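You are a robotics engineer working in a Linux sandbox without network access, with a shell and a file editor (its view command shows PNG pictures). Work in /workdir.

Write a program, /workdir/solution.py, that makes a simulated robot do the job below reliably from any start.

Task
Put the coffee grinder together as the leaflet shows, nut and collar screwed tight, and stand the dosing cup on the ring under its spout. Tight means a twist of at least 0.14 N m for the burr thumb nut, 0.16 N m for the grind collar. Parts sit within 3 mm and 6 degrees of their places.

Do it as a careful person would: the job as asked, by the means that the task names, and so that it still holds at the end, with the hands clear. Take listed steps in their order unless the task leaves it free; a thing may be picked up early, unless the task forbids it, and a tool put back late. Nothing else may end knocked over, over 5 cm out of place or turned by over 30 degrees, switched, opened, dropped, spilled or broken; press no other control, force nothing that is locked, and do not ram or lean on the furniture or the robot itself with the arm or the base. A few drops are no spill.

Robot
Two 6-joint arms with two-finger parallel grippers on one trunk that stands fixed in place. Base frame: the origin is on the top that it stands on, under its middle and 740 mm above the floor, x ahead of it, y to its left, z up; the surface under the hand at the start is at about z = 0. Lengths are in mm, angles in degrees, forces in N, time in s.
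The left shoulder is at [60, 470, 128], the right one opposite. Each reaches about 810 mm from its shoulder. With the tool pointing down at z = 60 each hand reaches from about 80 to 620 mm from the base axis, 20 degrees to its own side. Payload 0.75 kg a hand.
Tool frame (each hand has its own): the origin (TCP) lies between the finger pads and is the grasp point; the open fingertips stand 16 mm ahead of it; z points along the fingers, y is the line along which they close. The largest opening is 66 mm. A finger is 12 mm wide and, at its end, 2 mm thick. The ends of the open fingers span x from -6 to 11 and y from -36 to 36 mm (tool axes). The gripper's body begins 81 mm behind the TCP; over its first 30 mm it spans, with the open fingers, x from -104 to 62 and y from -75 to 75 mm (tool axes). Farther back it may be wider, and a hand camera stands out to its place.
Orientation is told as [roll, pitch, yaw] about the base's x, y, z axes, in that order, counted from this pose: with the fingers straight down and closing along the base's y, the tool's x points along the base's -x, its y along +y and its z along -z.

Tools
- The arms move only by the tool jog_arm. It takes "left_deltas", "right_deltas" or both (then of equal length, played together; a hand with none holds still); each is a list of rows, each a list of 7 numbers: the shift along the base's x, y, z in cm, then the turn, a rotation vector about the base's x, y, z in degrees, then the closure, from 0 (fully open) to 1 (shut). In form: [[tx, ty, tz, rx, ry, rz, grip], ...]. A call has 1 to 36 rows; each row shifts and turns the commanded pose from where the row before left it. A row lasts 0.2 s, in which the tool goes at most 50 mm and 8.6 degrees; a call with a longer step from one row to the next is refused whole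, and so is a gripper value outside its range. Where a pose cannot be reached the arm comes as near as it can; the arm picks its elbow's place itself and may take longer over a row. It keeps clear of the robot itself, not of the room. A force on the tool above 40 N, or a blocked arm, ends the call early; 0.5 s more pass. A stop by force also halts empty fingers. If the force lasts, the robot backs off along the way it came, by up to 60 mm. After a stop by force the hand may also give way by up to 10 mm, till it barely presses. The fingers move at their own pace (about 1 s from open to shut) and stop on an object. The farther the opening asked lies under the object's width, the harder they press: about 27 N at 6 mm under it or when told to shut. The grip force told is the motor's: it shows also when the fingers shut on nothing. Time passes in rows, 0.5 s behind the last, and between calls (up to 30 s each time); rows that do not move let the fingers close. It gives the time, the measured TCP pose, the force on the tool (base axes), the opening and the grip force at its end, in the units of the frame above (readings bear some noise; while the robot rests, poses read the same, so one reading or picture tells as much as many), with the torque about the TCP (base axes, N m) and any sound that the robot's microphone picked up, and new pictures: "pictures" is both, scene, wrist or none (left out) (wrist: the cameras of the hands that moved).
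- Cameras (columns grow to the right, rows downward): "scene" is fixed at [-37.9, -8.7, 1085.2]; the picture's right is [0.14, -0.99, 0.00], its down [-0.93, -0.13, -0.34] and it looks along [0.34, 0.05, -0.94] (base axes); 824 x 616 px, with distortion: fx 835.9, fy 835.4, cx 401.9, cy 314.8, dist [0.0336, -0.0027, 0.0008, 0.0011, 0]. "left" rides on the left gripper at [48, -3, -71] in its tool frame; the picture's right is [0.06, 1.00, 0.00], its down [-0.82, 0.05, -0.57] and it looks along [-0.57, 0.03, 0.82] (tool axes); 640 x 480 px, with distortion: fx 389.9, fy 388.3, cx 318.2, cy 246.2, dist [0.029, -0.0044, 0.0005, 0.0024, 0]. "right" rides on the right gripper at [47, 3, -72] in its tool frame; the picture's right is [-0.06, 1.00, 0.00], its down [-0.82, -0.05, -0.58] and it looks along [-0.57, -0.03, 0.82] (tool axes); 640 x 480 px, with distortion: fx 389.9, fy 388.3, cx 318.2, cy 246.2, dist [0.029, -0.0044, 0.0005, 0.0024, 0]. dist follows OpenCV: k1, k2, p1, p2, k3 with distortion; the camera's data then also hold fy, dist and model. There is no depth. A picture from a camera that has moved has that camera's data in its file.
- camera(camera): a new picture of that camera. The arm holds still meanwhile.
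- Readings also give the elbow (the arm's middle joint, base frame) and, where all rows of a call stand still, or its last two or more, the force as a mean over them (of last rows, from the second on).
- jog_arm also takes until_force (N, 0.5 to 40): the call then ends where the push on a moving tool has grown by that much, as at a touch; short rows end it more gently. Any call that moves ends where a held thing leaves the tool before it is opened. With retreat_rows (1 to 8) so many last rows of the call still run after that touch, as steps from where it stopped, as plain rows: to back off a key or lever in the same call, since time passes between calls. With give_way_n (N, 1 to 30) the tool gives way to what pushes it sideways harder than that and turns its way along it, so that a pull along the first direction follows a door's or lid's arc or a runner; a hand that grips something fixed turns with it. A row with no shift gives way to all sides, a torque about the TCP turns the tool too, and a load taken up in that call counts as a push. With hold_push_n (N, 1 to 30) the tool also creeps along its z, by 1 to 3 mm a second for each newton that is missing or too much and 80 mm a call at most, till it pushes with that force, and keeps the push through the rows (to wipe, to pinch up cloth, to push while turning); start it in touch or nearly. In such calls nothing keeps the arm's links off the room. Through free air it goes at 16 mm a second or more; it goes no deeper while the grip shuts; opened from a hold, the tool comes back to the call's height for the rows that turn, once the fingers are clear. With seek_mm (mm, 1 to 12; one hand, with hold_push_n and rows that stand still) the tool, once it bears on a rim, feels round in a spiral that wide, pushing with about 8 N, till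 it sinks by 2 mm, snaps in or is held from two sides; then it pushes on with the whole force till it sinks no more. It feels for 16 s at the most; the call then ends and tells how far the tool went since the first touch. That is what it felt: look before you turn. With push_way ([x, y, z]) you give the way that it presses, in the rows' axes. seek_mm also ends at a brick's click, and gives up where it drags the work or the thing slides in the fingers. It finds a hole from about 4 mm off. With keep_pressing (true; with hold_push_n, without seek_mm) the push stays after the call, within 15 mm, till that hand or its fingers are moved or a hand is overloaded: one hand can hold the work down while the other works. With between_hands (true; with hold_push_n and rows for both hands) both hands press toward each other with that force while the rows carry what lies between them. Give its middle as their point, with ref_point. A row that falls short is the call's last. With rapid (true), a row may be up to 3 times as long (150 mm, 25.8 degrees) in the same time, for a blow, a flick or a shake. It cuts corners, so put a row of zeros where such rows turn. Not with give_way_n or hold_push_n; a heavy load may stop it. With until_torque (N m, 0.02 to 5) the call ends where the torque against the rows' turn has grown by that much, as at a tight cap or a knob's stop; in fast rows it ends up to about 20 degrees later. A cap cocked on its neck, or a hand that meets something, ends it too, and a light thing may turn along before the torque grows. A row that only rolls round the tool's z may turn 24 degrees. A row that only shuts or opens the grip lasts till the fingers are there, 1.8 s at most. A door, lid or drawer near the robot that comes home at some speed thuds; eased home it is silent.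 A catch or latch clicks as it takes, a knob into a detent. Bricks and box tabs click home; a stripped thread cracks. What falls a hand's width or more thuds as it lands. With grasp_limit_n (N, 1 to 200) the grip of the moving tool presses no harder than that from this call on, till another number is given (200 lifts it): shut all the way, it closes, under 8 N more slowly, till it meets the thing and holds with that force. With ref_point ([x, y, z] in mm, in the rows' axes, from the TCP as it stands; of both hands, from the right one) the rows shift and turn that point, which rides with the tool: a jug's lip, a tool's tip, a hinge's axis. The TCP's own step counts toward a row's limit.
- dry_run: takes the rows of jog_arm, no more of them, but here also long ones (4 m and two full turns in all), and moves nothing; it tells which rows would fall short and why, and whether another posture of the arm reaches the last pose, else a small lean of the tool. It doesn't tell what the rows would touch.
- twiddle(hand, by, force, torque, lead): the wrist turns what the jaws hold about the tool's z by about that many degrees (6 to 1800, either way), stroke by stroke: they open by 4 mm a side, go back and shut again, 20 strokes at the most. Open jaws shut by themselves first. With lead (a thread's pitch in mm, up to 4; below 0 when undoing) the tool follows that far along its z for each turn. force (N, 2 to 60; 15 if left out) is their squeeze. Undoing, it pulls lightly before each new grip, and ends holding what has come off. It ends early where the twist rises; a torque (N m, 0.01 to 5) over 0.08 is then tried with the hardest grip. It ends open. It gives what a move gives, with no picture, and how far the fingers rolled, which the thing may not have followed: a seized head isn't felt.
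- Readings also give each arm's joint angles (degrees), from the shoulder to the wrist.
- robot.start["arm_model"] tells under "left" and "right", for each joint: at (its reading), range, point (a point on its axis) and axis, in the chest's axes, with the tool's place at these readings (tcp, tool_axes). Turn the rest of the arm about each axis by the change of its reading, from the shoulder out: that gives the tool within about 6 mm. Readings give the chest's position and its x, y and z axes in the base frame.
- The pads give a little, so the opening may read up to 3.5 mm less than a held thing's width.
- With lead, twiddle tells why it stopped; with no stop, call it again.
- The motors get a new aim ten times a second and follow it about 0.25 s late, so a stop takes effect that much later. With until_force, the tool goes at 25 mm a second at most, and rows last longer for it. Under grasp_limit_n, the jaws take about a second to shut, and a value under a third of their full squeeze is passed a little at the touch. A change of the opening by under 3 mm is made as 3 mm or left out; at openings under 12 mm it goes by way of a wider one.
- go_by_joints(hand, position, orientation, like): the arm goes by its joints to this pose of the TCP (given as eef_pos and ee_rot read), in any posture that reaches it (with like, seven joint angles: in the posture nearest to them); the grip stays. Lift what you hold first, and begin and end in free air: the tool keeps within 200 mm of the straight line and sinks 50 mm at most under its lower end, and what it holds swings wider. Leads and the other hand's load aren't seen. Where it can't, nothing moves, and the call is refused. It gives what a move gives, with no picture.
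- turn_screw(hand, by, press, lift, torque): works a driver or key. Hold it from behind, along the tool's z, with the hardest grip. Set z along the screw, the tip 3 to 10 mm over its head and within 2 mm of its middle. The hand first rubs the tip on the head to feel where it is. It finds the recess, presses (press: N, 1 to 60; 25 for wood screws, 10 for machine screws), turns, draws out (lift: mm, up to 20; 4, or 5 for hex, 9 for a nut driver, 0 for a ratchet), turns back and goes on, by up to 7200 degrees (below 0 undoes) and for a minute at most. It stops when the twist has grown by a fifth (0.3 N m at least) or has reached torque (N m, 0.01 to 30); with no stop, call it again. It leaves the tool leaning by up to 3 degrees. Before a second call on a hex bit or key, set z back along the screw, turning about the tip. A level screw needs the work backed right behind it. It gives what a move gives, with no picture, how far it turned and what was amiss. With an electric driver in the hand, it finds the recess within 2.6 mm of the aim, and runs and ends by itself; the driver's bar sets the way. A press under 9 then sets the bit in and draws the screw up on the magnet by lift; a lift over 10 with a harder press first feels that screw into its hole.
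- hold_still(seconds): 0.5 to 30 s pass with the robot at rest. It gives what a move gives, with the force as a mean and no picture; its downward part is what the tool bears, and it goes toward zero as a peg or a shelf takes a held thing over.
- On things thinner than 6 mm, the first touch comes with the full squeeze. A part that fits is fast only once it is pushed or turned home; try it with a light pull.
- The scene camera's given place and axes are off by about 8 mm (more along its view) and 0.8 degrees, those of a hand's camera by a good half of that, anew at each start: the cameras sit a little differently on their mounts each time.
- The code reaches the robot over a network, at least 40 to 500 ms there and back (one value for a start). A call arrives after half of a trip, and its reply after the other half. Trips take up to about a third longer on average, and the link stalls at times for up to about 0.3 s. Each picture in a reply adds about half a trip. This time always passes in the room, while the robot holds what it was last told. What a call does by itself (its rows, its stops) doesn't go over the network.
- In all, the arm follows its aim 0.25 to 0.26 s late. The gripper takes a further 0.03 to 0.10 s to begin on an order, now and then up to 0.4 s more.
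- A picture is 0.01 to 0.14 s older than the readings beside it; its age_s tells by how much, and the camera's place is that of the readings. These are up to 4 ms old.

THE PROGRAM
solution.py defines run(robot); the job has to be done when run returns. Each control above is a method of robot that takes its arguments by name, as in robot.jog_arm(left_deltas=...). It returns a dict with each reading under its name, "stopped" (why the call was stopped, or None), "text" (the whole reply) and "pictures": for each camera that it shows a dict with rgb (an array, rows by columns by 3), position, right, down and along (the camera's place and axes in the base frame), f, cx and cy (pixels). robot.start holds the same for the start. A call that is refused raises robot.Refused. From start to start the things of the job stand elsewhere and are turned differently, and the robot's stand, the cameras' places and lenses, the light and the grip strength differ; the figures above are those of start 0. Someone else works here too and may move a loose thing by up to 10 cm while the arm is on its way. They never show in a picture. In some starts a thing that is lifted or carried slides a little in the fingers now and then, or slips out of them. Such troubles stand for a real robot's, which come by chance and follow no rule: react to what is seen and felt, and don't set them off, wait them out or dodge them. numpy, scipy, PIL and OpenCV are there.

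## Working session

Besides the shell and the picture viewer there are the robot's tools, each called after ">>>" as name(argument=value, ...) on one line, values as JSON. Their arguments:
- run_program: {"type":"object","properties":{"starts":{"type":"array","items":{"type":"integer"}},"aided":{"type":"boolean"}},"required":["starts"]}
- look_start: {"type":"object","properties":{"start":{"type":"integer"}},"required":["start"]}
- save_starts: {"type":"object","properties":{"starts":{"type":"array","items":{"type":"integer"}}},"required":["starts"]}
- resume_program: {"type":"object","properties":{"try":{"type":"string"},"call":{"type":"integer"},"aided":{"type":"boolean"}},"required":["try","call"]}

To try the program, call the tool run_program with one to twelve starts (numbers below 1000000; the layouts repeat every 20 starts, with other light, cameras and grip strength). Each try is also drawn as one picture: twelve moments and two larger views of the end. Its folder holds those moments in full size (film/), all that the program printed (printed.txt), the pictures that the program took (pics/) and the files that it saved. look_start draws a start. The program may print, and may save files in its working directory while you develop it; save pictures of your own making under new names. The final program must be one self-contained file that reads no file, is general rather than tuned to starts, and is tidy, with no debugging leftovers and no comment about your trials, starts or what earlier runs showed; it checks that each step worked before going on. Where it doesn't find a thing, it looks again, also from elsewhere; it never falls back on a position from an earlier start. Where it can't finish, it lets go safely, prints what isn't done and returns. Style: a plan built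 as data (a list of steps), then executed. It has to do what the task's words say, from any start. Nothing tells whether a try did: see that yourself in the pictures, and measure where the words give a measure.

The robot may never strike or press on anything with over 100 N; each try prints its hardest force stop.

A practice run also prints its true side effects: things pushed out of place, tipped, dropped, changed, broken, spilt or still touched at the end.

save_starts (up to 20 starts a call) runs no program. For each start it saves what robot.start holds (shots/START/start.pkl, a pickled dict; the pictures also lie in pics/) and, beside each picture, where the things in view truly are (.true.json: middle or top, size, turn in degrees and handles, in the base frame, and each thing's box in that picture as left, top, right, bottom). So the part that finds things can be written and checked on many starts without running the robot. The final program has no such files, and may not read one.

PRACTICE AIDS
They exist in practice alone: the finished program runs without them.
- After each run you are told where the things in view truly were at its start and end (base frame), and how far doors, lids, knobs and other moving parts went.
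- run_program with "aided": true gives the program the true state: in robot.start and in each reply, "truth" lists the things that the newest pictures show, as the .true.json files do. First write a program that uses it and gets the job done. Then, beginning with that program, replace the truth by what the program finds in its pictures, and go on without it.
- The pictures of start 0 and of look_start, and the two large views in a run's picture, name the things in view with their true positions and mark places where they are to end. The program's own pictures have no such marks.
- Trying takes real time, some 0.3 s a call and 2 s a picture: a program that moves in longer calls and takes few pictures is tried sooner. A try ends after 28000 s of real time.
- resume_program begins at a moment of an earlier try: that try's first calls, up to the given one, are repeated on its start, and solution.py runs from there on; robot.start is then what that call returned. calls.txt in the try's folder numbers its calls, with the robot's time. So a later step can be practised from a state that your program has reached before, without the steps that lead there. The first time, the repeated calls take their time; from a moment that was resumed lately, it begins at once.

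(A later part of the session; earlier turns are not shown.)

```bash
cd /workdir && cp solution.py dev/final_e.py && cp -r src src_s12 && sed -n 1,520p solution.py
```

```text
"""Assembles the coffee grinder with two arms and their wrist cameras.

Edge models of the things are fitted to the pictures. One least-squares map holds the places
of the things and the errors of the arms and cameras. PLAN, at the end, lists the steps.
Lengths are in mm, joint angles in radians, other angles in degrees.
"""
from contextlib import suppress
from copy import copy
from dataclasses import dataclass, field
from functools import cached_property, partial
from itertools import product
from operator import itemgetter

import cv2
import numpy as np
from scipy.linalg import block_diag
from scipy.spatial.transform import Rotation

DEG = np.pi / 180
X, Y, Z = np.eye(3)


class Trouble(Exception):
    """A step, or one try at it, did not work."""


MISHAPS = Trouble, ValueError, cv2.error


# ---------------------------------------------------------------- rigid motions

def norm(v):
    return np.linalg.norm(v, axis=-1)


def unit(v):
    return v / np.maximum(norm(v), 1e-9)[..., None]


def frame(rotation, position):
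    T = np.eye(4)
    T[:3, :3], T[:3, 3] = rotation, position
    return T


def shift(position):
    return frame(np.eye(3), position)


def exp(twist):
    return frame(cv2.Rodrigues(np.float64(twist[3:]))[0], twist[:3])


def log(T):
    return np.concatenate([T[:3, 3], Rotation.from_matrix(T[:3, :3]).as_rotvec()])


def turn(axis, degrees):
    return exp(np.r_[0, 0, 0, axis * degrees * DEG])


def inv(T):
    return frame(T[:3, :3].T, -T[:3, :3].T @ T[:3, 3])


def apply(T, points):
    return np.asarray(points, float) @ T[:3, :3].T + T[:3, 3]


def adjoint(T):
    R, (x, y, z) = T[:3, :3], T[:3, 3]
    A = np.zeros((6, 6))
    A[:3, :3] = A[3:, 3:] = R
    A[:3, 3:] = np.array([[0, -z, y], [z, 0, -x], [-y, x, 0]]) @ R
    return A


def spread(across, along, lean, spin):
    """Standard deviations of a pose, across and along its z axis."""
    return np.array([across, across, along, lean * DEG, lean * DEG, spin * DEG])


def bearing(v):
    return np.arctan2(v[1], v[0]) / DEG


def between(a, b):
    return np.arccos(np.clip(unit(a) @ unit(b), -1, 1)) / DEG


def upright(pose):
    return pose[2, 2] > .99


def tool_pose(position, yaw, tilt):
    """Fingers down, then tipped about their closing line to point towards the yaw."""
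    return shift(position) @ turn(Z, yaw) @ turn(Y, 180 - tilt)


# ---------------------------------------------------------------- kinematics

SIDE = {"left": 1, "right": -1}
UPPER_ARM, FOREARM, HAND = np.array([59.5, 0, 300]), 300, 199.8
JOINT_AXES = (2, 1, 1, 2, 1, 2)
JOINT_STEPS = (0 * Z, 0 * Z, UPPER_ARM, FOREARM * Z, 0 * Z, HAND * Z)
JOINT_RANGE = np.array([[-150, -85, 30, -130, 15, -165], [150, 66, 160, 130, 122, 165]]) * DEG


def chain(q):
    """The frames of the joints, from the shoulder, for one or many postures."""
    q = np.asarray(q)
    frames, T = [], np.eye(4)
    for joint, (axis, step) in enumerate(zip(JOINT_AXES[:q.shape[-1]], JOINT_STEPS)):
        M = np.tile(shift(step), q.shape[:-1] + (1, 1))
        i, j = (axis + 1) % 3, (axis + 2) % 3
        M[..., i, i] = M[..., j, j] = np.cos(q[..., joint])
        M[..., j, i] = np.sin(q[..., joint])
        M[..., i, j] = -M[..., j, i]
        T = T @ M
        frames.append(T)
    return frames


def posture(T):
    """The elbow-up joint angles for one or many tool poses seen from the shoulder; NaN if out of reach."""
    x, y, z = np.moveaxis(T[..., :3, 3] - HAND * T[..., :3, 2], -1, 0)
    upper, crook = norm(UPPER_ARM), np.arctan2(UPPER_ARM[0], UPPER_ARM[2])
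    cosine = (x * x + y * y + z * z - upper ** 2 - FOREARM ** 2) / (2 * upper * FOREARM)
    bend = np.arccos(np.where(abs(cosine) <= 1, cosine, np.nan))
    lift = np.arctan2(np.hypot(x, y), z) - crook - np.arctan2(FOREARM * np.sin(bend), upper + FOREARM * cosine)
    arm = [np.arctan2(y, x), lift, bend + crook]
    M = chain(np.stack(arm, -1))[-1].swapaxes(-1, -2) @ T
    wrist = [np.arctan2(M[..., 1, 2], M[..., 0, 2]), np.arccos(np.clip(M[..., 2, 2], -1, 1)),
             np.arctan2(M[..., 2, 1], -M[..., 2, 0])]
    return np.stack(arm + wrist, -1)


def comfort(q):
    """By how many degrees a posture keeps within the joints' ranges; NaN if it is out of reach."""
    return np.minimum(q - JOINT_RANGE[0], JOINT_RANGE[1] - q).min(-1) / DEG


class Rig:
    """Where an arm and its camera truly are: errors of its base, joint zeros and camera mount."""
    SIGMA = np.r_[spread(5, 4, .6, .6), np.array([.8, .8, 1.2, 3, 2.5, 2]) * DEG, spread(4, 8, 1, 1)]

    def __init__(self, hand):
        side = SIDE[hand]
        self.shoulder = np.array([60, 470 * side, 127.9])
        along, right = unit(np.array([-.574, .035 * side, .818])), np.array([.06 * side, .998, 0])
        down = unit(np.cross(along, right))
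        self.design = frame(np.c_[np.cross(down, along), down, along], [47.5, -2.9 * side, -72])
        self.correct(np.zeros(18))

    def correct(self, errors):
        self.errors = errors
        self.base = shift(self.shoulder) @ exp(errors[:6])
        self.mount = self.design @ exp(errors[12:])

    def frames(self, q):
        return [self.base @ T for T in chain(q + self.errors[6:12])]

    def tool(self, q):
        return self.frames(q)[-1]

    def joints(self, T):
        return posture(inv(self.base) @ T) - self.errors[6:12]

    def twists(self, q):
        """The tool pose and its world twists for the errors of the base and of each joint."""
        frames = np.array(self.frames(q))
        axes = frames[range(6), :3, JOINT_AXES]
        joints = np.hstack([np.cross(frames[:, :3, 3], axes), axes]).T
        return frames[-1], np.hstack([adjoint(shift(self.base[:3, 3])), joints])


# ---------------------------------------------------------------- shapes
# A shape tells its edges as seen from an eye (rows of a point and a direction), the signed
# distance of points from its surface, some points of its skin, the attitudes it can rest in,
# and how far its sizes may be off (flaw).

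def circle(centre, radius, count):
    angle = (np.arange(count) + .5) * 2 * np.pi / count
    out = np.c_[np.cos(angle), np.sin(angle), 0 * angle]
    return np.hstack([centre + radius * out, np.cross(Z, out)])


def segment(a, b, count):
    a, b = np.asarray(a, float), np.asarray(b, float)
    share = (np.arange(count)[:, None] + .5) / count
    return np.hstack([a + (b - a) * share, np.tile(unit(b - a), (count, 1))])


def flanks(centre, low, high, eye, count):
    """The two outlines of a cone given by its (radius, height) at both ends."""
    (r0, z0), (r1, z1), e = low, high, eye - centre
    cosine = (r0 + (r0 - r1) * (z0 - e[2]) / (z1 - z0)) / max(norm(e[:2]), 1e-6)
    if abs(cosine) >= 1:
        return []
    angles = np.arctan2(e[1], e[0]) + np.array([1, -1]) * np.arccos(cosine)
    ways = np.c_[np.cos(angles), np.sin(angles), 0 * angles]
    return [segment(centre + r0 * u + z0 * Z, centre + r1 * u + z1 * Z, count) for u in ways]


def capsule_distance(points, a, b, radius):
    a, b = np.asarray(a, float), np.asarray(b, float)
    share = np.clip((points - a) @ (b - a) / ((b - a) @ (b - a)), 0, 1)
    return norm(points - a - share[..., None] * (b - a)) - radius


class Box:
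    """A box with rounded edges."""
    flaw = 1.5

    def __init__(self, centre, half, fillet):
        self.centre, self.core, self.fillet = np.array(centre, float), np.array(half) - fillet, fillet
        self.radius, self.widest = norm(np.array(half)), max(half)
        steps = np.array(list(product((-1, -.5, 0, .5, 1), repeat=3)))
        self.skin = self.centre + steps[(abs(steps) == 1).sum(1) >= 2] * half
        self.rests = [turn(Z, yaw) for yaw in range(0, 180, 15)]

    def edges(self, eye):
        lines = []
        for axis, si, sj in product(range(3), (1, -1), (1, -1)):
            i, j = (axis + 1) % 3, (axis + 2) % 3
            middle = self.centre.copy()
            middle[[i, j]] += self.core[[i, j]] * (si, sj)
            e, half = (eye - middle)[[i, j]], self.core[axis] * np.eye(3)[axis]
            opening = np.arccos(min(self.fillet / norm(e), 1))
            for angle in np.arctan2(e[1], e[0]) + np.array([opening, -opening]):
                if np.cos(angle) * si > 0 and np.sin(angle) * sj > 0:
                    middle[[i, j]] += self.fillet * np.cos(angle), self.fillet * np.sin(angle)
                    lines.append(segment(middle - half, middle + half, 1 + int(self.core[axis] / 4)))
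                    break
        return np.vstack(lines)

    def distance(self, points):
        over = abs(points - self.centre) - self.core
        return norm(np.maximum(over, 0)) + np.minimum(over.max(-1), 0) - self.fillet


class Leaflet(Box):
    """A leaning sheet that faces the robot; the box behind it takes in its props."""

    def __init__(self):
        super().__init__([90, 0, 148.5], [90, 210, 148.5], 1)
        self.skin = self.skin[self.skin[:, 0] == 0]
        self.rests = [turn(Z, yaw) @ turn(Y, 26.8) for yaw in range(-50, 51, 10)]

    def edges(self, eye):
        corners = np.array([(0, -210, 0), (0, 210, 0), (0, 210, 297), (0, -210, 297)])
        return np.vstack([segment(a, b, 40) for a, b in zip(corners, np.roll(corners, 1, 0))])


class Turned:
    """A body of revolution: its (radius, height) outline, and which corners and sides show."""
    GRID, PAD = 5, 6
    flaw, ends = .12, [np.eye(4)]

    def __init__(self, outline, rims, sides, overturns=True):
        self.outline, self.rims, self.sides = np.array(outline, float), rims, sides
        self.widest, self.height = self.outline.max(0)
        self.centre, self.radius = Z * self.height / 2, np.hypot(self.widest, self.height / 2)
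        hull = cv2.convexHull(np.float32(np.vstack([self.outline, [(0, 0), (0, self.height)]])))[:, 0]
        self.skin = np.vstack([circle(z * Z, r, 12)[:, :3] for r, z in hull if r > 0])
        self.rests = [np.eye(4)]
        for a, b in zip(hull, np.roll(hull, -1, 0)):
            along = unit(b - a)
            if max(a[0], b[0]) > 0 and min(a[1], b[1]) < self.height and norm(b - a) > 9 and along[0] < .9:
                self.rests += [turn(Z, yaw) @ turn(Y, bearing(along)) for yaw in range(0, 360, 15)]
        self.rests += [turn(Y, 180)] * overturns

    def edges(self, eye):
        corners = self.outline
        lines = [circle(corners[i, 1] * Z, corners[i, 0], int(24 + corners[i, 0])) for i in self.rims]
        for i in self.sides:
            count = 3 + int(abs(corners[i + 1, 1] - corners[i, 1]) / 3)
            lines += flanks(0 * Z, corners[i], corners[i + 1], eye, count)
        return np.vstack(lines)

    @cached_property
    def distances(self):
        size = np.int32((np.array([self.height, self.widest]) + 2 * self.PAD) * self.GRID)
        solid = np.zeros(size, np.uint8)
        cv2.fillPoly(solid, [np.int32((self.outline + (0, self.PAD)) * self.GRID * 8)], 1, shift=3)
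        outside, inside = (cv2.distanceTransform(m, cv2.DIST_L2, 0) for m in (1 - solid, solid))
        return (outside - np.maximum(inside - 1, 0)) / self.GRID

    def distance(self, points):
        cell = np.stack([points[..., 2] + self.PAD, norm(points[..., :2])], -1) * self.GRID
        near = np.clip(cell, 0, np.array(self.distances.shape) - 1)
        i = np.rint(near).astype(int)
        beyond = norm(cell - near) / self.GRID
        value = self.distances[i[..., 0], i[..., 1]]
        return np.where(beyond > 0, np.maximum(np.hypot(value, beyond), value + .7 * beyond), value)


class Coil(Turned):
    """A spring, alike at both ends. Only its outline gives edges, since its turns would pass for rims."""
    PITCH, flaw = 3.05, .35

    def __init__(self, radius, height):
        super().__init__([(0, 0), (radius, 0), (radius, height), (0, height)], [], [], overturns=False)
        self.rests, self.ends = self.rests[:13], [np.eye(4), shift(height * Z) @ turn(Y, 180)]

    def edges(self, eye):
        low, high = 1.5, self.height - .9
        lines = flanks(0 * Z, (self.widest, low), (self.widest, high), eye, 16)
        for z, way in ((low, -1), (high, 1)):
            rim = circle(z * Z, self.widest, 24)
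            facing = ((eye - rim[:, :3]) * rim[:, :3] * (1, 1, 0)).sum(1) > 0
            lines.append(rim[facing != ((eye[2] - z) * way > 0)])
        return np.vstack(lines)

    def front(self, eye):
        """Points on the side that faces the eye, each with the phase of the winding there."""
        angles, heights = np.meshgrid(bearing(eye) * DEG + np.linspace(-.8, .8, 5), np.arange(3, self.height - 2, .5))
        points = np.stack([self.widest * np.cos(angles), self.widest * np.sin(angles), heights,
                           2 * np.pi * heights / self.PITCH - angles], -1)
        return points.reshape(-1, 4)


class Grinder:
    """The grinder about the foot of its axis, with its spout towards -y, and the parts fitted so far."""
    SEAT, FLOOR, POCKET_FLOOR, SHAFT_TOP = 146.1, 126.9, 133.1, 169.3
    POCKETS = [apply(turn(Z, angle), 24 * X) for angle in (90, 210, 330)]
    RING = np.array([0, -93.3, 10.3])
    SPOUT = [(0, -50, 104), (0, -83, 99), (0, -91, 89)]
    plate = Box([0, -28.6, 5.5], [61.1, 106.3, 4.8], 2)
    body = Box([0, 9.8, 68], [57.7, 64.5, 59], 12.2)
    seat = Turned([(0, 120), (31.9, 120), (31.9, SEAT), (16.55, SEAT), (16.55, FLOOR), (3.85, FLOOR),
                   (3.85, SHAFT_TOP - .6), (3.2, SHAFT_TOP), (0, SHAFT_TOP)], rims=[2, 3, 4, 6], sides=[])
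    centre, widest, flaw = np.array([0, -20., 70]), 60, .12

    def __init__(self):
        self.parts, self.skin = [], np.vstack([self.plate.skin, self.body.skin, self.seat.skin])
        self.radius, self.height = 150, self.SHAFT_TOP

    def add(self, shape, foot):
        self.parts.append((shape, foot))
        self.skin = np.vstack([self.skin, shape.skin + foot])
        self.radius, self.height = norm(self.skin - self.centre).max(), self.skin[:, 2].max()

    def edges(self, eye):
        lines = [part.edges(eye) for part in (self.plate, self.body, self.seat)]
        lines += [shape.edges(eye - foot) + np.r_[foot, 0, 0, 0] for shape, foot in self.parts]
        lines += [circle(self.RING, radius, 40) for radius in (27.95, 30.85)]
        for pocket in self.POCKETS:
            lines += [circle(pocket + z * Z, 5.2, 20) for z in (self.SEAT, self.POCKET_FLOOR)]
        return np.vstack(lines + flanks(0 * Z, (3.85, 136), (3.85, 167), eye, 10))

    def distance(self, points):
        seat, depth = self.seat.distance(points), points[..., 2] - self.POCKET_FLOOR
        for pocket in self.POCKETS:
            seat = np.maximum(seat, np.minimum(5.2 - norm(points[..., :2] - pocket[:2]), depth))
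        spout = [capsule_distance(points, a, b, 10.5) for a, b in zip(self.SPOUT, self.SPOUT[1:])]
        parts = [shape.distance(points - foot) for shape, foot in self.parts]
        return np.min([self.plate.distance(points), self.body.distance(points), seat] + spout + parts, axis=0)


class Fingers:
    """The fingers at one opening, in the tool frame."""
    TIP = 16.4
    centre, radius, widest, flaw = np.array([3., 0, 0]), 60, 60, .12

    def __init__(self, opening):
        self.opening = opening

    def corners(self, side, depth):
        """The cross-section of a finger at this depth behind its tip."""
        x = (-1.5 - .366 * depth, 8.25 + .201 * depth)
        y = (self.opening / 2 - .08 + .102 * depth, self.opening / 2 + 2.02 + .438 * depth)
        return np.array([(x[i], side * y[j], self.TIP - depth) for i, j in ((0, 0), (1, 0), (1, 1), (0, 1))])

    def edges(self, eye):
        lines = []
        for side in (1, -1):
            at = self.corners
            lines += [segment(at(side, 2)[0], at(side, 55)[0], 24), segment(at(side, 1)[2], at(side, 26)[2], 16),
                      segment(at(side, 0)[0] + X, at(side, 0)[1] - X, 8)]
        return np.vstack(lines)

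    def distance(self, points):
        return np.full(points.shape[:-1], np.inf)

    def hulls(self):
        return [np.vstack([self.corners(side, 0), self.corners(side, 60), self.corners(side, 75)[0],
                           (10, side * (self.opening / 2 + 60), -55)]) for side in (1, -1)]


SPRING = Coil(4.55, 25.8)
CONE = Turned([(4, 0), (12.6, 0), (12.6, 4.7), (8.85, 18.3), (8.85, 34), (4, 34)], rims=[0, 1, 4, 5], sides=[1, 2, 3])
NUT = Turned([(0, 9), (4.4, 9), (4.4, .5), (9.95, .5), (9.95, 13.4), (8.6, 15.1), (0, 15.1)],
             rims=[2, 3, 4, 5], sides=[3])
RING = Turned([(12.6, .5), (16, .5), (16, 20.2), (28.7, 20.2), (28.7, 29.7), (15.8, 29.7)],
              rims=[0, 1, 3, 4, 5], sides=[1, 3])
COLLAR = Turned([(32.5, 0), (36.1, 0), (36.1, 35.5), (28.75, 35.5), (28.75, 51.6), (21.65, 51.6), (21.65, 33.5),
                 (32.5, 32.5)], rims=[1, 2, 3, 4, 5, 6], sides=[1, 3])
HOPPER = Turned([(15, .5), (20.8, .5), (20.8, 12.1), (28.75, 12.1), (28.75, 67.9), (25.7, 67.9), (25.7, 15)],
                rims=[1, 3, 4, 5], sides=[1, 3])
LID = Turned([(0, .5), (25.2, .5), (25.2, 7.3), (29, 7.3), (29, 10.2), (8.85, 10.2), (8.85, 25.8), (7, 28), (0, 28)],
             rims=[1, 3, 4, 5, 6, 7], sides=[1, 5])
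CUP = Turned([(0, .3), (27, .3), (26.8, 57.7), (26, 57.7), (24, 2), (0, 2)], rims=[1, 2], sides=[1],
             overturns=False)


# ---------------------------------------------------------------- fitting edge models to pictures

class Picture:
    """A wrist picture with the joint angles of both arms at that time."""
    TONES = np.float32([[.33, .33, .33], [-.5, 1, -.5], [.45, 0, -.45]])
    BINS = 8

    def __init__(self, data, hand, joints):
        self.rgb, self.hand, self.joints = data["rgb"], hand, joints
        self.focal = np.array([data["f"], data["fy"]])
        self.middle = np.array([data["cx"], data["cy"]])
        self.lens = np.array(data["dist"])
        self.free = np.ones(self.rgb.shape[:2], np.uint8)

    @cached_property
    def tone(self):
        """Log brightness, greenness and warmth."""
        return np.log(cv2.GaussianBlur(np.float32(self.rgb), (0, 0), .7) + 30) @ self.TONES.T

    @cached_property
    def texture(self):
        return self.tone[..., 0] - cv2.GaussianBlur(self.tone[..., 0], (0, 0), 3)

    @cached_property
    def hues(self):
        """The same picture with edges by colour alone, for a thing whose highlights outshine its outline."""
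        twin = copy(self)
        twin.texture, twin.tone = self.texture, cv2.GaussianBlur(self.tone * np.float32([0, 8, 3]), (0, 0), 1.5)
        twin.__dict__.pop("ridges", None)
        return twin

    @cached_property
    def ridges(self):
        """How well each pixel bears out an edge, for each direction of the edge's normal."""
        gx, gy = (cv2.Sobel(self.tone, cv2.CV_32F, *order, scale=1 / 8) for order in ((1, 0), (0, 1)))
        xx, xy, yy = (gx * gx).sum(2), (gx * gy).sum(2), (gy * gy).sum(2)
        maps = []
        for angle in np.arange(self.BINS) * 2 * np.pi / self.BINS:
            aligned = np.maximum((xx - yy) * float(np.cos(angle)) + 2 * xy * float(np.sin(angle)), 0)
            strength = (aligned / (xx + yy + .025 ** 2)) ** 2
            maps.append(np.uint8(255 * cv2.GaussianBlur(strength, (0, 0), 1)) * self.free)
        return np.array(maps)

    @cached_property
    def table_tone(self):
        """The tones that the bare table would have, on a coarse grid."""
        tones = self.tone[4::8, 4::8]
        green = (tones[..., 1] > .06) & (abs(tones[..., 2]) < .1) & (self.free[4::8, 4::8] > 0)
        usual = np.median(tones[green] if green.any() else tones.reshape(-1, 3), axis=0)
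        weight = np.float32(np.dstack([green & (abs(tones[..., 0] - usual[0]) < .4)] * 3))
        total, share = (cv2.GaussianBlur(image, (0, 0), 4) for image in (tones * weight, weight))
        return (total + .02 * usual) / (share + .02)

    def coloured(self, colours):
        """The pixels whose tones, counted from the table's, lie within the bounds of one of the colours."""
        tone = self.tone - cv2.resize(self.table_tone, self.free.shape[::-1])
        return np.max([cv2.inRange(tone, *np.float64(bounds).T.copy()) for bounds in colours], axis=0) & self.free

    def project(self, points):
        depth = np.maximum(points[..., 2], 1.)
        x, y = np.clip(points[..., 0] / depth, -2, 2), np.clip(points[..., 1] / depth, -2, 2)
        r, (k1, k2, p1, p2, _) = x * x + y * y, self.lens
        gain = 1 + k1 * r + k2 * r * r
        return np.stack([x * gain + 2 * p1 * x * y + p2 * (r + 2 * x * x),
                         y * gain + p1 * (r + 2 * y * y) + 2 * p2 * x * y], -1) * self.focal + self.middle

    def rays(self, pixels):
        plain = (np.float64(pixels).reshape(-1, 1, 2) - self.middle) / self.focal
        xy = cv2.undistortPoints(plain, np.eye(3), self.lens).reshape(-1, 2)
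        return unit(np.c_[xy, np.ones(len(xy))])

    def read(self, image, pixels):
        i = np.rint(pixels).astype(int)
        return image[i[..., 1].clip(0, image.shape[0] - 1), i[..., 0].clip(0, image.shape[1] - 1)]

    def usable(self, pixels):
        inside = (pixels > 3) & (pixels < np.array(self.free.shape[::-1]) - 4)
        return inside.all(-1) & (self.read(self.free, pixels) > 0)

    def hide(self, mask, points, margin):
        """Blanks the outline of these points, given in the camera's frame."""
        points = points[points[:, 2] > 5]
        if len(points) > 2:
            hull = cv2.convexHull(np.int32(self.project(points)))
            cv2.fillPoly(mask, [hull], 0)
            cv2.polylines(mask, [hull], True, 0, 2 * margin + 1)

    def offsets(self, pixels, normals, width):
        """How far the nearest edge lies along each normal, and how far it can be trusted."""
        reach = int(2.5 * width + 1.5)
        steps = np.arange(-reach - 2., reach + 3)
        line = pixels[:, None] + steps[:, None] * normals[:, None]
        sideways = normals[:, None, ::-1] * (1, -1)
        profile = sum(cv2.remap(self.tone, np.float32(line + k * sideways), None, cv2.INTER_LINEAR,
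                                borderMode=cv2.BORDER_REPLICATE) for k in (-1.5, 0, 1.5)) / 3
        slope = norm(profile[:, 2:] - profile[:, :-2]) / 2
        before, here, after = slope[:, :-2], slope[:, 1:-1], slope[:, 2:]
        peak = (here > before) & (here >= after) & self.usable(line[:, 2:-2])
        place = steps[2:-2] + peak * (before - after) / np.minimum(before - 2 * here + after, -1e-9) / 2
        weight = (peak * here ** 2 / (here ** 2 + .03 ** 2) * np.sqrt(here / .1).clip(0, 1.5)
                  * np.exp(-.5 * (place / width) ** 2))
        total = weight.sum(1)
        return (weight * place).sum(1) / (total + 1e-12), total / (total + .15)


RAY_STEPS = np.cumsum(np.linspace(.6, 9, 50))


def unhidden(rows, pose, blockers):
    """The rows whose points, given in the frame of a pose, no (shape, pose) pair hides from the camera."""
    for blocker, where in blockers:
        start = apply(inv(where) @ pose, rows[:, :3])
        towards = inv(where)[:3, 3] - start
        way, length = unit(towards), norm(towards)
```

>>> run_program(starts=[240,241,243,245,246,248,249,250,253,254,255,257])

```text
start 240: the program ran to its end; ended at 1912 s after 1220 calls; force stops 0; side effects: none; picture: runs/052_start240/film.png
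truly, at the start (base frame, mm): coffee grinder middle [281.0, -39.0, 85.0], turned -88.0 degrees; burr spring middle [383.0, 88.0, 13.0], turned 110.0 degrees; burr spring middle [274.0, 100.0, 13.0], turned 157.0 degrees; burr spring middle [310.0, 175.0, 13.0], turned 147.0 degrees; cone burr middle [140.0, 113.0, 17.0], turned 33.0 degrees; ring burr middle [229.0, 424.0, 15.0], turned -87.0 degrees; bean hopper middle [499.0, -72.0, 34.0], turned 159.0 degrees; hopper lid middle [399.0, -363.0, 14.0], turned 127.0 degrees; dosing cup middle [483.0, -216.0, 29.0], turned 134.0 degrees; burr thumb nut middle [245.0, 135.0, 8.0], turned -128.0 degrees; grind collar middle [274.0, -246.0, 26.0], turned -84.0 degrees; spring block middle [370.0, 225.0, 8.0], turned -90.0 degrees; grinder leaflet middle [567.0, 273.0, 133.0], turned -100.0 degrees
truly, at the end (base frame, mm): coffee grinder middle [281.0, -39.0, 85.0], turned -88.0 degrees; bean hopper middle [309.0, -39.0, 211.0], turned -180.0 degrees; hopper lid middle [309.0, -39.0, 252.0], turned 168.0 degrees; dosing cup middle [216.0, -42.0, 39.0], turned 112.0 degrees; grind collar middle [309.0, -38.0, 163.0], turned -64.0 degrees; spring block middle [370.0, 225.0, 8.0], turned -90.0 degrees; grinder leaflet middle [567.0, 273.0, 133.0], turned -100.0 degrees
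The grinder is assembled and the cup stands under its spout.

start 241: the program ran to its end; ended at 1944 s after 1170 calls; force stops 0; side effects: none; picture: runs/052_start241/film.png
truly, at the start (base frame, mm): coffee grinder middle [305.0, -6.0, 85.0], turned -28.0 degrees; burr spring middle [294.0, 322.0, 13.0], turned -25.0 degrees; burr spring middle [272.0, 194.0, 13.0], turned -6.0 degrees; burr spring middle [136.0, 216.0, 13.0], turned 62.0 degrees; cone burr middle [161.0, 25.0, 17.0], turned -107.0 degrees; ring burr middle [52.0, 301.0, 15.0], turned 162.0 degrees; bean hopper middle [313.0, -330.0, 34.0], turned 167.0 degrees; hopper lid middle [259.0, -241.0, 14.0], turned -22.0 degrees; dosing cup middle [130.0, -288.0, 29.0], turned -30.0 degrees; burr thumb nut middle [384.0, 170.0, 8.0], turned 177.0 degrees; grind collar middle [498.0, -146.0, 26.0], turned -133.0 degrees; spring block middle [320.0, 225.0, 8.0], turned -90.0 degrees; grinder leaflet middle [551.0, 272.0, 133.0], turned -86.0 degrees
truly, at the end (base frame, mm): coffee grinder middle [305.0, -6.0, 85.0], turned -28.0 degrees; bean hopper middle [319.0, 18.0, 211.0], turned -160.0 degrees; hopper lid middle [319.0, 18.0, 252.0], turned 83.0 degrees; dosing cup middle [274.0, -63.0, 39.0], turned 75.0 degrees; grind collar middle [318.0, 19.0, 163.0], turned -71.0 degrees; spring block middle [320.0, 225.0, 8.0], turned -90.0 degrees; grinder leaflet middle [551.0, 272.0, 133.0], turned -86.0 degrees
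The grinder is assembled and the cup stands under its spout.

start 243: the program ran to its end; ended at 1868 s after 1122 calls; force stops 0; side effects: none; picture: runs/052_start243/film.png
truly, at the start (base frame, mm): coffee grinder middle [284.0, -73.0, 85.0], turned 89.0 degrees; burr spring middle [201.0, 146.0, 13.0], turned -70.0 degrees; burr spring middle [313.0, 63.0, 13.0], turned -62.0 degrees; burr spring middle [427.0, -77.0, 13.0], turned 118.0 degrees; cone burr middle [346.0, 128.0, 17.0], turned -64.0 degrees; ring burr middle [268.0, 253.0, 15.0], turned 108.0 degrees; bean hopper middle [408.0, -328.0, 34.0], turned -88.0 degrees; dosing cup middle [206.0, 87.0, 29.0], turned -11.0 degrees; burr thumb nut middle [279.0, 102.0, 8.0], turned -136.0 degrees; grind collar middle [515.0, -58.0, 26.0], turned -37.0 degrees; spring block middle [420.0, 225.0, 8.0], turned -90.0 degrees; grinder leaflet middle [656.0, 334.0, 133.0], turned -92.0 degrees
truly, at the end (base frame, mm): coffee grinder middle [284.0, -73.0, 85.0], turned 89.0 degrees; bean hopper middle [256.0, -72.0, 211.0], turned -45.0 degrees; hopper lid middle [256.0, -72.0, 252.0], turned -50.0 degrees; dosing cup middle [350.0, -74.0, 39.0], turned 154.0 degrees; grind collar middle [256.0, -72.0, 163.0], turned -13.0 degrees; spring block middle [420.0, 225.0, 8.0], turned -90.0 degrees
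The grinder is assembled and the cup stands under its spout.

start 245: the program ran to its end; ended at 2343 s after 1201 calls; force stops 0; side effects: none; picture: runs/052_start245/film.png
truly, at the start (base frame, mm): coffee grinder middle [307.0, 47.0, 85.0], turned -89.0 degrees; burr spring middle [470.0, 117.0, 13.0], turned 57.0 degrees; burr spring middle [501.0, 138.0, 13.0], turned 99.0 degrees; burr spring middle [344.0, 175.0, 13.0], turned -84.0 degrees; cone burr middle [291.0, 498.0, 17.0], turned 132.0 degrees; ring burr middle [393.0, 450.0, 15.0], turned -32.0 degrees; bean hopper middle [443.0, -147.0, 34.0], turned -16.0 degrees; hopper lid middle [433.0, -255.0, 14.0], turned 11.0 degrees; dosing cup middle [259.0, -266.0, 29.0], turned -135.0 degrees; burr thumb nut middle [480.0, 325.0, 8.0], turned -12.0 degrees; grind collar middle [484.0, -3.0, 26.0], turned -61.0 degrees; spring block middle [420.0, 275.0, 8.0], turned -90.0 degrees; grinder leaflet middle [632.0, 393.0, 133.0], turned -88.0 degrees
truly, at the end (base frame, mm): coffee grinder middle [307.0, 46.0, 85.0], turned -89.0 degrees; dosing cup middle [242.0, 46.0, 39.0], turned 85.0 degrees; grind collar middle [335.0, 47.0, 163.0], turned -58.0 degrees; spring block middle [420.0, 275.0, 8.0], turned -90.0 degrees
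The grinder is assembled and the cup stands under its spout.

start 246: the program ran to its end; ended at 1804 s after 1243 calls; force stops 0; side effects: none; picture: runs/052_start246/film.png
truly, at the start (base frame, mm): coffee grinder middle [326.0, -40.0, 85.0], turned -120.0 degrees; burr spring middle [453.0, 124.0, 13.0], turned 81.0 degrees; burr spring middle [411.0, 427.0, 13.0], turned 166.0 degrees; burr spring middle [497.0, 199.0, 13.0], turned -37.0 degrees; cone burr middle [171.0, 366.0, 17.0], turned 7.0 degrees; ring burr middle [272.0, 285.0, 15.0], turned -17.0 degrees; bean hopper middle [210.0, -383.0, 34.0], turned 22.0 degrees; hopper lid middle [220.0, -270.0, 14.0], turned 27.0 degrees; dosing cup middle [547.0, -11.0, 29.0], turned 143.0 degrees; burr thumb nut middle [244.0, 159.0, 8.0], turned -89.0 degrees; grind collar middle [527.0, -135.0, 26.0], turned 174.0 degrees; spring block middle [420.0, 225.0, 8.0], turned -90.0 degrees; grinder leaflet middle [644.0, 327.0, 133.0], turned -86.0 degrees
truly, at the end (base frame, mm): coffee grinder middle [326.0, -40.0, 85.0], turned -120.0 degrees; bean hopper middle [349.0, -54.0, 211.0], turned 166.0 degrees; hopper lid middle [349.0, -54.0, 252.0], turned 31.0 degrees; dosing cup middle [270.0, -7.0, 39.0], turned 166.0 degrees; spring block middle [420.0, 225.0, 8.0], turned -90.0 degrees
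The grinder is assembled and the cup stands under its spout.

start 248: the program ran to its end; ended at 942 s after 454 calls; force stops 0; side effects: none; picture: runs/052_start248/film.png
truly, at the start (base frame, mm): coffee grinder middle [281.0, 126.0, 85.0], turned -99.0 degrees; burr spring middle [131.0, 157.0, 13.0], turned -73.0 degrees; burr spring middle [420.0, 255.0, 13.0], turned 22.0 degrees; burr spring middle [245.0, 251.0, 13.0], turned 69.0 degrees; cone burr middle [455.0, 39.0, 17.0], turned 112.0 degrees; ring burr middle [219.0, 335.0, 15.0], turned 49.0 degrees; bean hopper middle [473.0, -166.0, 34.0], turned -17.0 degrees; hopper lid middle [192.0, -186.0, 14.0], turned -132.0 degrees; dosing cup middle [336.0, -13.0, 29.0], turned 95.0 degrees; burr thumb nut middle [310.0, -83.0, 8.0], turned 39.0 degrees; grind collar middle [335.0, -178.0, 26.0], turned 108.0 degrees; spring block middle [370.0, 325.0, 8.0], turned -90.0 degrees; grinder leaflet middle [592.0, 385.0, 133.0], turned -88.0 degrees
truly, at the end (base frame, mm): coffee grinder middle [281.0, 126.0, 85.0], turned -99.0 degrees; burr spring middle [293.0, 103.0, 146.0], turned -26.0 degrees; burr spring middle [300.0, 144.0, 146.0], turned -3.0 degrees; burr spring middle [332.0, 119.0, 146.0], turned 92.0 degrees; cone burr middle [439.0, 38.0, 11.0], turned -110.0 degrees; ring burr middle [219.0, 335.0, 15.0], turned 49.0 degrees; bean hopper middle [473.0, -166.0, 34.0], turned -17.0 degrees; hopper lid middle [192.0, -186.0, 14.0], turned -132.0 degrees; dosing cup middle [380.0, -18.0, 27.0], turned 88.0 degrees; burr thumb nut middle [310.0, -83.0, 8.0], turned 39.0 degrees; grind collar middle [335.0, -178.0, 26.0], turned 108.0 degrees; spring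 block middle [370.0, 325.0, 8.0], turned -90.0 degrees; grinder leaflet middle [592.0, 385.0, 133.0], turned -88.0 degrees
Not done, as neither hand can take the cone burr: slide the cone burr onto the shaft; screw the thumb nut tight on the shaft; set the ring burr on the springs; screw the collar tight over the ring burr; put the hopper into the collar; put the lid on the hopper; stand the cup on the ring under the spout

start 249: the program ran to its end; ended at 1984 s after 1215 calls; force stops 0; side effects: none; picture: runs/052_start249/film.png
truly, at the start (base frame, mm): coffee grinder middle [235.0, -11.0, 85.0], turned 95.0 degrees; burr spring middle [112.0, 265.0, 13.0], turned 3.0 degrees; burr spring middle [265.0, 232.0, 13.0], turned 158.0 degrees; burr spring middle [189.0, 134.0, 13.0], turned 52.0 degrees; cone burr middle [331.0, 399.0, 17.0], turned 170.0 degrees; ring burr middle [238.0, 317.0, 15.0], turned 59.0 degrees; bean hopper middle [233.0, -412.0, 34.0], turned 39.0 degrees; hopper lid middle [171.0, -186.0, 14.0], turned 61.0 degrees; dosing cup middle [-2.0, -136.0, 29.0], turned -59.0 degrees; burr thumb nut middle [243.0, 142.0, 8.0], turned 48.0 degrees; grind collar middle [318.0, -165.0, 26.0], turned -167.0 degrees; spring block middle [320.0, 225.0, 8.0], turned -90.0 degrees; grinder leaflet middle [517.0, 329.0, 133.0], turned -94.0 degrees
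truly, at the end (base frame, mm): coffee grinder middle [242.0, -24.0, 85.0], turned 88.0 degrees; bean hopper middle [214.0, -23.0, 211.0], turned 91.0 degrees; hopper lid middle [214.0, -24.0, 252.0], turned 64.0 degrees; dosing cup middle [307.0, -27.0, 39.0], turned 2.0 degrees; grind collar middle [214.0, -23.0, 163.0], turned -142.0 degrees; grinder leaflet middle [517.0, 329.0, 133.0], turned -94.0 degrees; spring block middle [320.0, 225.0, 8.0], turned -90.0 degrees
The grinder is assembled and the cup stands under its spout.

start 250: the program ran to its end; ended at 1812 s after 1159 calls; force stops 0; side effects: none; picture: runs/052_start250/film.png
truly, at the start (base frame, mm): coffee grinder middle [362.0, 50.0, 85.0], turned -90.0 degrees; burr spring middle [541.0, 65.0, 13.0], turned 61.0 degrees; burr spring middle [389.0, -56.0, 13.0], turned -175.0 degrees; burr spring middle [348.0, 169.0, 13.0], turned 47.0 degrees; cone burr middle [178.0, 98.0, 17.0], turned -175.0 degrees; ring burr middle [400.0, 471.0, 15.0], turned -56.0 degrees; bean hopper middle [193.0, -174.0, 34.0], turned -176.0 degrees; hopper lid middle [338.0, -152.0, 14.0], turned -56.0 degrees; dosing cup middle [366.0, -334.0, 29.0], turned -29.0 degrees; burr thumb nut middle [473.0, 248.0, 8.0], turned 154.0 degrees; grind collar middle [508.0, -81.0, 26.0], turned -9.0 degrees; spring block middle [420.0, 275.0, 8.0], turned -90.0 degrees
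truly, at the end (base frame, mm): coffee grinder middle [362.0, 50.0, 85.0], turned -90.0 degrees; bean hopper middle [390.0, 50.0, 211.0], turned -152.0 degrees; hopper lid middle [389.0, 50.0, 252.0], turned -37.0 degrees; dosing cup middle [297.0, 50.0, 39.0], turned -43.0 degrees; grind collar middle [390.0, 50.0, 163.0], turned 12.0 degrees; spring block middle [420.0, 275.0, 8.0], turned -90.0 degrees
The grinder is assembled and the cup stands under its spout.

start 253: the program ran to its end; ended at 2190 s after 1301 calls; force stops 0; side effects: none; picture: runs/052_start253/film.png
truly, at the start (base frame, mm): coffee grinder middle [502.0, -21.0, 85.0], turned 72.0 degrees; burr spring middle [326.0, 189.0, 13.0], turned -24.0 degrees; burr spring middle [236.0, 234.0, 13.0], turned -171.0 degrees; burr spring middle [254.0, 299.0, 13.0], turned -171.0 degrees; cone burr middle [434.0, 367.0, 17.0], turned 132.0 degrees; ring burr middle [266.0, 133.0, 15.0], turned 13.0 degrees; bean hopper middle [453.0, -193.0, 34.0], turned -118.0 degrees; hopper lid middle [422.0, -311.0, 14.0], turned -2.0 degrees; dosing cup middle [279.0, -88.0, 29.0], turned 111.0 degrees; burr thumb nut middle [352.0, 4.0, 8.0], turned 164.0 degrees; grind collar middle [197.0, -240.0, 26.0], turned -62.0 degrees; spring block middle [420.0, 225.0, 8.0], turned -90.0 degrees; grinder leaflet middle [650.0, 307.0, 133.0], turned -94.0 degrees
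truly, at the end (base frame, mm): coffee grinder middle [501.0, -22.0, 85.0], turned 72.0 degrees; bean hopper middle [475.0, -12.0, 211.0], turned -58.0 degrees; hopper lid middle [475.0, -12.0, 252.0], turned -55.0 degrees; dosing cup middle [562.0, -40.0, 39.0], turned 78.0 degrees; grind collar middle [474.0, -13.0, 163.0], turned -111.0 degrees; spring block middle [420.0, 225.0, 8.0], turned -90.0 degrees
The grinder is assembled and the cup stands under its spout.

start 254: the program ran to its end; ended at 1879 s after 1213 calls; force stops 0; side effects: none; picture: runs/052_start254/film.png
truly, at the start (base frame, mm): coffee grinder middle [488.0, -73.0, 85.0], turned 130.0 degrees; burr spring middle [293.0, 129.0, 13.0], turned -112.0 degrees; burr spring middle [501.0, 285.0, 13.0], turned -179.0 degrees; burr spring middle [350.0, 194.0, 13.0], turned 152.0 degrees; cone burr middle [511.0, 359.0, 17.0], turned 179.0 degrees; ring burr middle [132.0, 289.0, 15.0], turned 175.0 degrees; bean hopper middle [486.0, -375.0, 34.0], turned -147.0 degrees; hopper lid middle [537.0, -248.0, 14.0], turned -136.0 degrees; dosing cup middle [130.0, -211.0, 29.0], turned 93.0 degrees; burr thumb nut middle [259.0, 50.0, 8.0], turned -161.0 degrees; grind collar middle [198.0, -90.0, 26.0], turned -165.0 degrees; spring block middle [420.0, 225.0, 8.0], turned -90.0 degrees
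truly, at the end (base frame, mm): coffee grinder middle [487.0, -74.0, 85.0], turned 130.0 degrees; bean hopper middle [466.0, -92.0, 211.0], turned -118.0 degrees; hopper lid middle [466.0, -92.0, 252.0], turned -124.0 degrees; dosing cup middle [538.0, -33.0, 39.0], turned 111.0 degrees; grind collar middle [466.0, -92.0, 163.0], turned -160.0 degrees
The grinder is assembled and the cup stands under its spout.

start 255: the program ran to its end; ended at 1856 s after 1228 calls; force stops 0; side effects: none; picture: runs/052_start255/film.png
truly, at the start (base frame, mm): coffee grinder middle [241.0, -151.0, 85.0], turned -75.0 degrees; burr spring middle [314.0, 224.0, 13.0], turned -35.0 degrees; burr spring middle [342.0, 125.0, 13.0], turned 92.0 degrees; burr spring middle [357.0, 284.0, 13.0], turned -156.0 degrees; cone burr middle [170.0, 169.0, 17.0], turned 113.0 degrees; ring burr middle [458.0, 37.0, 15.0], turned -68.0 degrees; bean hopper middle [462.0, -235.0, 34.0], turned 96.0 degrees; hopper lid middle [230.0, -304.0, 14.0], turned -173.0 degrees; dosing cup middle [427.0, -135.0, 29.0], turned -180.0 degrees; burr thumb nut middle [351.0, 1.0, 8.0], turned 79.0 degrees; grind collar middle [335.0, -365.0, 26.0], turned -19.0 degrees; spring block middle [420.0, 175.0, 8.0], turned -90.0 degrees; grinder leaflet middle [579.0, 310.0, 133.0], turned -91.0 degrees
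truly, at the end (base frame, mm): coffee grinder middle [241.0, -151.0, 85.0], turned -75.0 degrees; bean hopper middle [268.0, -144.0, 211.0], turned 121.0 degrees; hopper lid middle [269.0, -144.0, 252.0], turned -162.0 degrees; dosing cup middle [178.0, -168.0, 39.0], turned 65.0 degrees; grind collar middle [268.0, -144.0, 163.0], turned 32.0 degrees; grinder leaflet middle [579.0, 310.0, 133.0], turned -91.0 degrees; spring block middle [420.0, 175.0, 8.0], turned -90.0 degrees
The grinder is assembled and the cup stands under its spout.

start 257: the program ran to its end; ended at 1852 s after 1166 calls; force stops 0; side effects: none; picture: runs/052_start257/film.png
truly, at the start (base frame, mm): coffee grinder middle [433.0, -40.0, 85.0], turned 12.0 degrees; burr spring middle [356.0, 222.0, 13.0], turned 0.0 degrees; burr spring middle [466.0, 166.0, 13.0], turned -117.0 degrees; burr spring middle [264.0, 103.0, 13.0], turned 127.0 degrees; cone burr middle [388.0, 332.0, 17.0], turned 73.0 degrees; ring burr middle [252.0, 418.0, 15.0], turned 48.0 degrees; bean hopper middle [366.0, -218.0, 34.0], turned -133.0 degrees; hopper lid middle [253.0, -57.0, 14.0], turned 5.0 degrees; dosing cup middle [603.0, -169.0, 29.0], turned -115.0 degrees; burr thumb nut middle [311.0, 198.0, 8.0], turned 145.0 degrees; grind collar middle [373.0, -345.0, 26.0], turned -94.0 degrees; spring block middle [420.0, 225.0, 8.0], turned -90.0 degrees; grinder leaflet middle [619.0, 361.0, 133.0], turned -82.0 degrees
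truly, at the end (base frame, mm): coffee grinder middle [431.0, -38.0, 85.0], turned 10.0 degrees; bean hopper middle [426.0, -10.0, 211.0], turned -119.0 degrees; dosing cup middle [443.0, -101.0, 39.0], turned -48.0 degrees; grind collar middle [426.0, -11.0, 163.0], turned -115.0 degrees; spring block middle [420.0, 225.0, 8.0], turned -90.0 degrees
The grinder is assembled and the cup stands under its spout.
```

View /workdir/runs/052_start248/film.png

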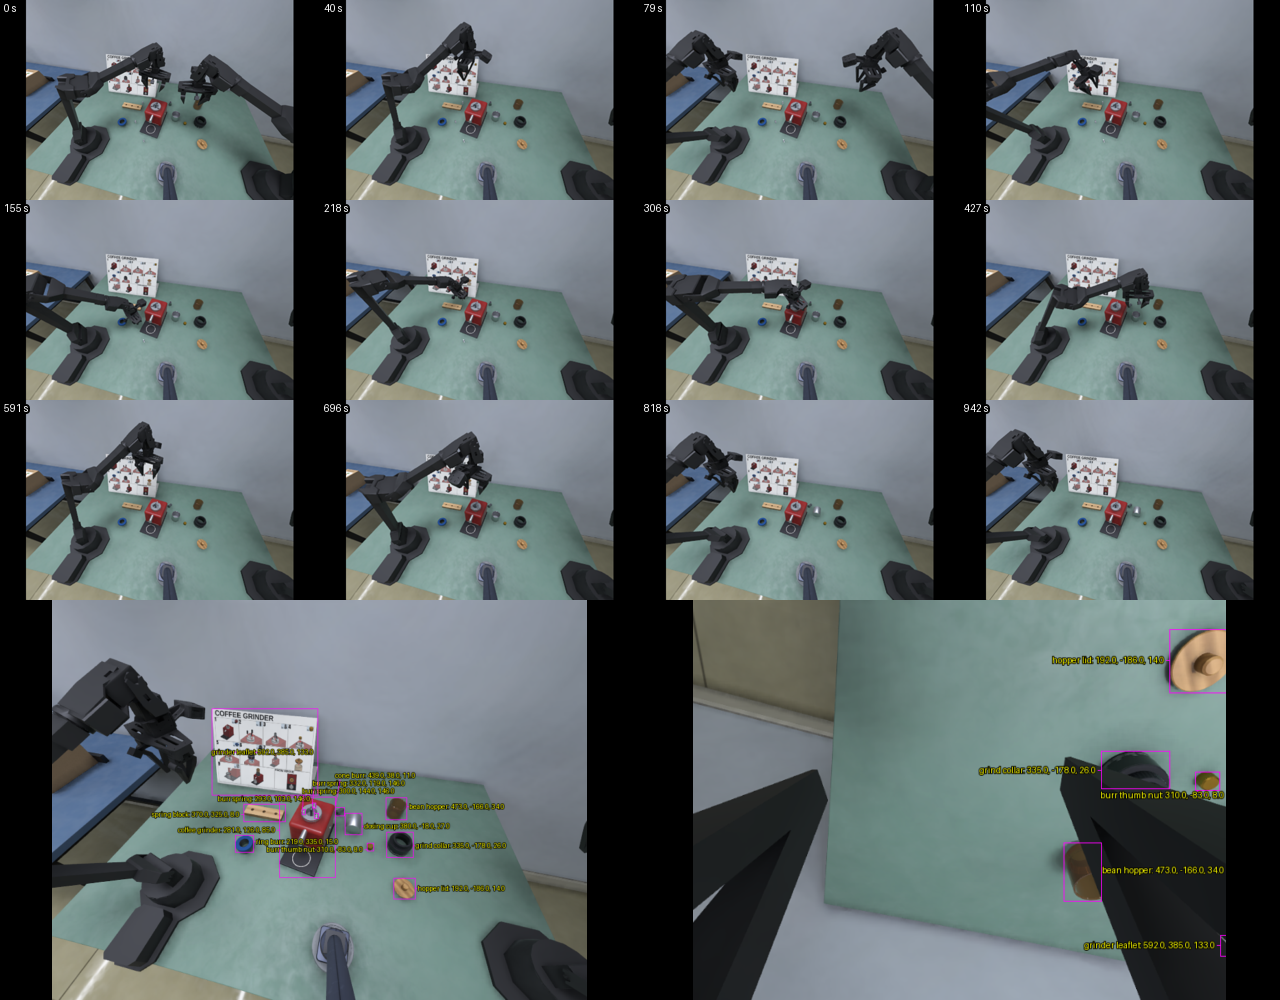

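```bash
cd /workdir && ls runs/052_start248 runs/052_start248/pics | head -100; wc -l runs/052_start248/calls.txt; cut -c1-200 runs/052_start248/calls.txt | tail -150
```

```text
runs/052_start248:
calls.txt
film
film.png
pics
printed.txt
solution.py

runs/052_start248/pics:
000_left.json
000_left.png
000_right.json
000_right.png
000_scene.json
000_scene.png
006_left.json
006_left.png
008_left.json
008_left.png
011_right.json
011_right.png
013_right.json
013_right.png
017_left.json
017_left.png
020_left.json
020_left.png
022_left.json
022_left.png
025_left.json
025_left.png
027_left.json
027_left.png
030_left.json
030_left.png
032_left.json
032_left.png
036_left.json
036_left.png
038_left.json
038_left.png
042_right.json
042_right.png
045_right.json
045_right.png
047_right.json
047_right.png
050_right.json
050_right.png
052_right.json
052_right.png
055_right.json
055_right.png
057_right.json
057_right.png
061_right.json
061_right.png
063_right.json
063_right.png
068_left.json
068_left.png
070_left.json
070_left.png
073_left.json
073_left.png
077_right.json
077_right.png
079_right.json
079_right.png
081_right.json
081_right.png
085_left.json
085_left.png
088_left.json
088_left.png
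090_left.json
090_left.png
095_left.json
095_left.png
097_left.json
097_left.png
102_left.json
102_left.png
104_left.json
104_left.png
107_left.json
107_left.png
109_right.json
109_right.png
115_left.json
115_left.png
123_left.json
123_left.png
128_left.json
128_left.png
131_left.json
131_left.png
133_left.json
133_left.png
135_left.json
454 runs/052_start248/calls.txt
305 607.8 s jog_arm
306 608.6 s jog_arm
307 611.1 s jog_arm
308 612.3 s jog_arm
309 613.1 s jog_arm
310 617.4 s jog_arm
311 618.2 s jog_arm
312 621.1 s jog_arm
313 621.9 s jog_arm
314 626.0 s jog_arm
315 626.8 s jog_arm
316 629.5 s jog_arm
317 630.3 s jog_arm
318 633.0 s jog_arm
319 633.8 s jog_arm
320 637.5 s jog_arm
321 638.3 s jog_arm
322 643.4 s jog_arm
323 644.2 s jog_arm
324 646.2 s jog_arm
325 647.0 s jog_arm
326 649.5 s jog_arm
327 656.8 s jog_arm
328 657.6 s jog_arm
329 659.7 s jog_arm
330 660.5 s jog_arm
331 663.1 s jog_arm
332 663.9 s jog_arm
333 666.3 s jog_arm
334 669.1 s jog_arm
335 670.3 s jog_arm
336 671.1 s jog_arm
337 675.4 s jog_arm
338 676.2 s jog_arm
339 679.1 s jog_arm
340 679.9 s jog_arm
341 684.0 s jog_arm
342 684.8 s jog_arm
343 687.5 s jog_arm
344 688.3 s jog_arm
345 691.2 s jog_arm
346 692.0 s jog_arm
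347 695.6 s jog_arm
348 696.4 s jog_arm
349 701.5 s jog_arm
350 702.3 s jog_arm
351 704.7 s jog_arm
352 705.5 s jog_arm
353 708.0 s jog_arm
354 709.2 s jog_arm
355 710.0 s jog_arm
356 714.3 s jog_arm
357 715.1 s jog_arm
358 718.0 s jog_arm
359 718.8 s jog_arm
360 722.9 s jog_arm
361 723.6 s jog_arm
362 726.3 s jog_arm
363 727.1 s jog_arm
364 729.8 s jog_arm
365 730.6 s jog_arm
366 734.3 s jog_arm
367 735.1 s jog_arm
368 740.1 s jog_arm
369 741.0 s jog_arm
370 743.1 s jog_arm
371 743.9 s jog_arm
372 746.4 s jog_arm
373 753.9 s jog_arm
374 754.7 s jog_arm
375 756.7 s jog_arm
376 757.5 s jog_arm
377 760.1 s jog_arm
378 760.9 s jog_arm
379 762.3 s jog_arm
380 764.1 s jog_arm
381 764.9 s jog_arm
382 766.9 s jog_arm
383 767.7 s jog_arm
384 769.1 s jog_arm
385 770.7 s jog_arm
386 771.5 s jog_arm
387 773.9 s jog_arm
388 774.7 s jog_arm
389 777.2 s jog_arm
390 778.9 s jog_arm
391 781.5 s go_by_joints
392 784.9 s jog_arm
393 788.6 s jog_arm
394 789.4 s jog_arm
395 790.5 s jog_arm
396 791.3 s jog_arm
397 796.1 s jog_arm
398 796.9 s jog_arm
399 800.6 s jog_arm
400 804.1 s jog_arm
401 804.9 s jog_arm
402 806.3 s jog_arm
403 807.1 s jog_arm
404 809.0 s jog_arm
405 809.8 s jog_arm
406 818.0 s jog_arm
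407 821.1 s jog_arm
408 821.9 s jog_arm
409 823.8 s jog_arm
410 824.6 s jog_arm
411 825.7 s jog_arm
412 826.5 s jog_arm
413 837.9 s jog_arm
414 838.7 s jog_arm
415 839.9 s jog_arm
416 840.7 s jog_arm
417 847.2 s jog_arm
418 848.0 s jog_arm
419 853.3 s jog_arm
420 856.9 s jog_arm
421 857.8 s jog_arm
422 858.8 s jog_arm
423 859.6 s jog_arm
424 861.1 s jog_arm
425 861.9 s jog_arm
426 871.9 s jog_arm
427 875.1 s jog_arm
428 875.9 s jog_arm
429 877.8 s jog_arm
430 878.6 s jog_arm
431 881.5 s jog_arm
432 882.3 s jog_arm
433 886.0 s jog_arm
434 889.2 s jog_arm
435 890.0 s jog_arm
436 891.4 s jog_arm
437 892.2 s jog_arm
438 893.7 s jog_arm
439 894.5 s jog_arm
440 902.4 s jog_arm
441 907.0 s jog_arm
442 907.8 s jog_arm
443 908.9 s jog_arm
444 909.7 s jog_arm
445 916.8 s jog_arm
446 917.6 s jog_arm
447 923.1 s jog_arm
448 926.8 s jog_arm
449 927.6 s jog_arm
450 929.5 s jog_arm
451 930.3 s jog_arm
452 932.4 s jog_arm
453 933.2 s jog_arm
454 942.4 s jog_arm
```

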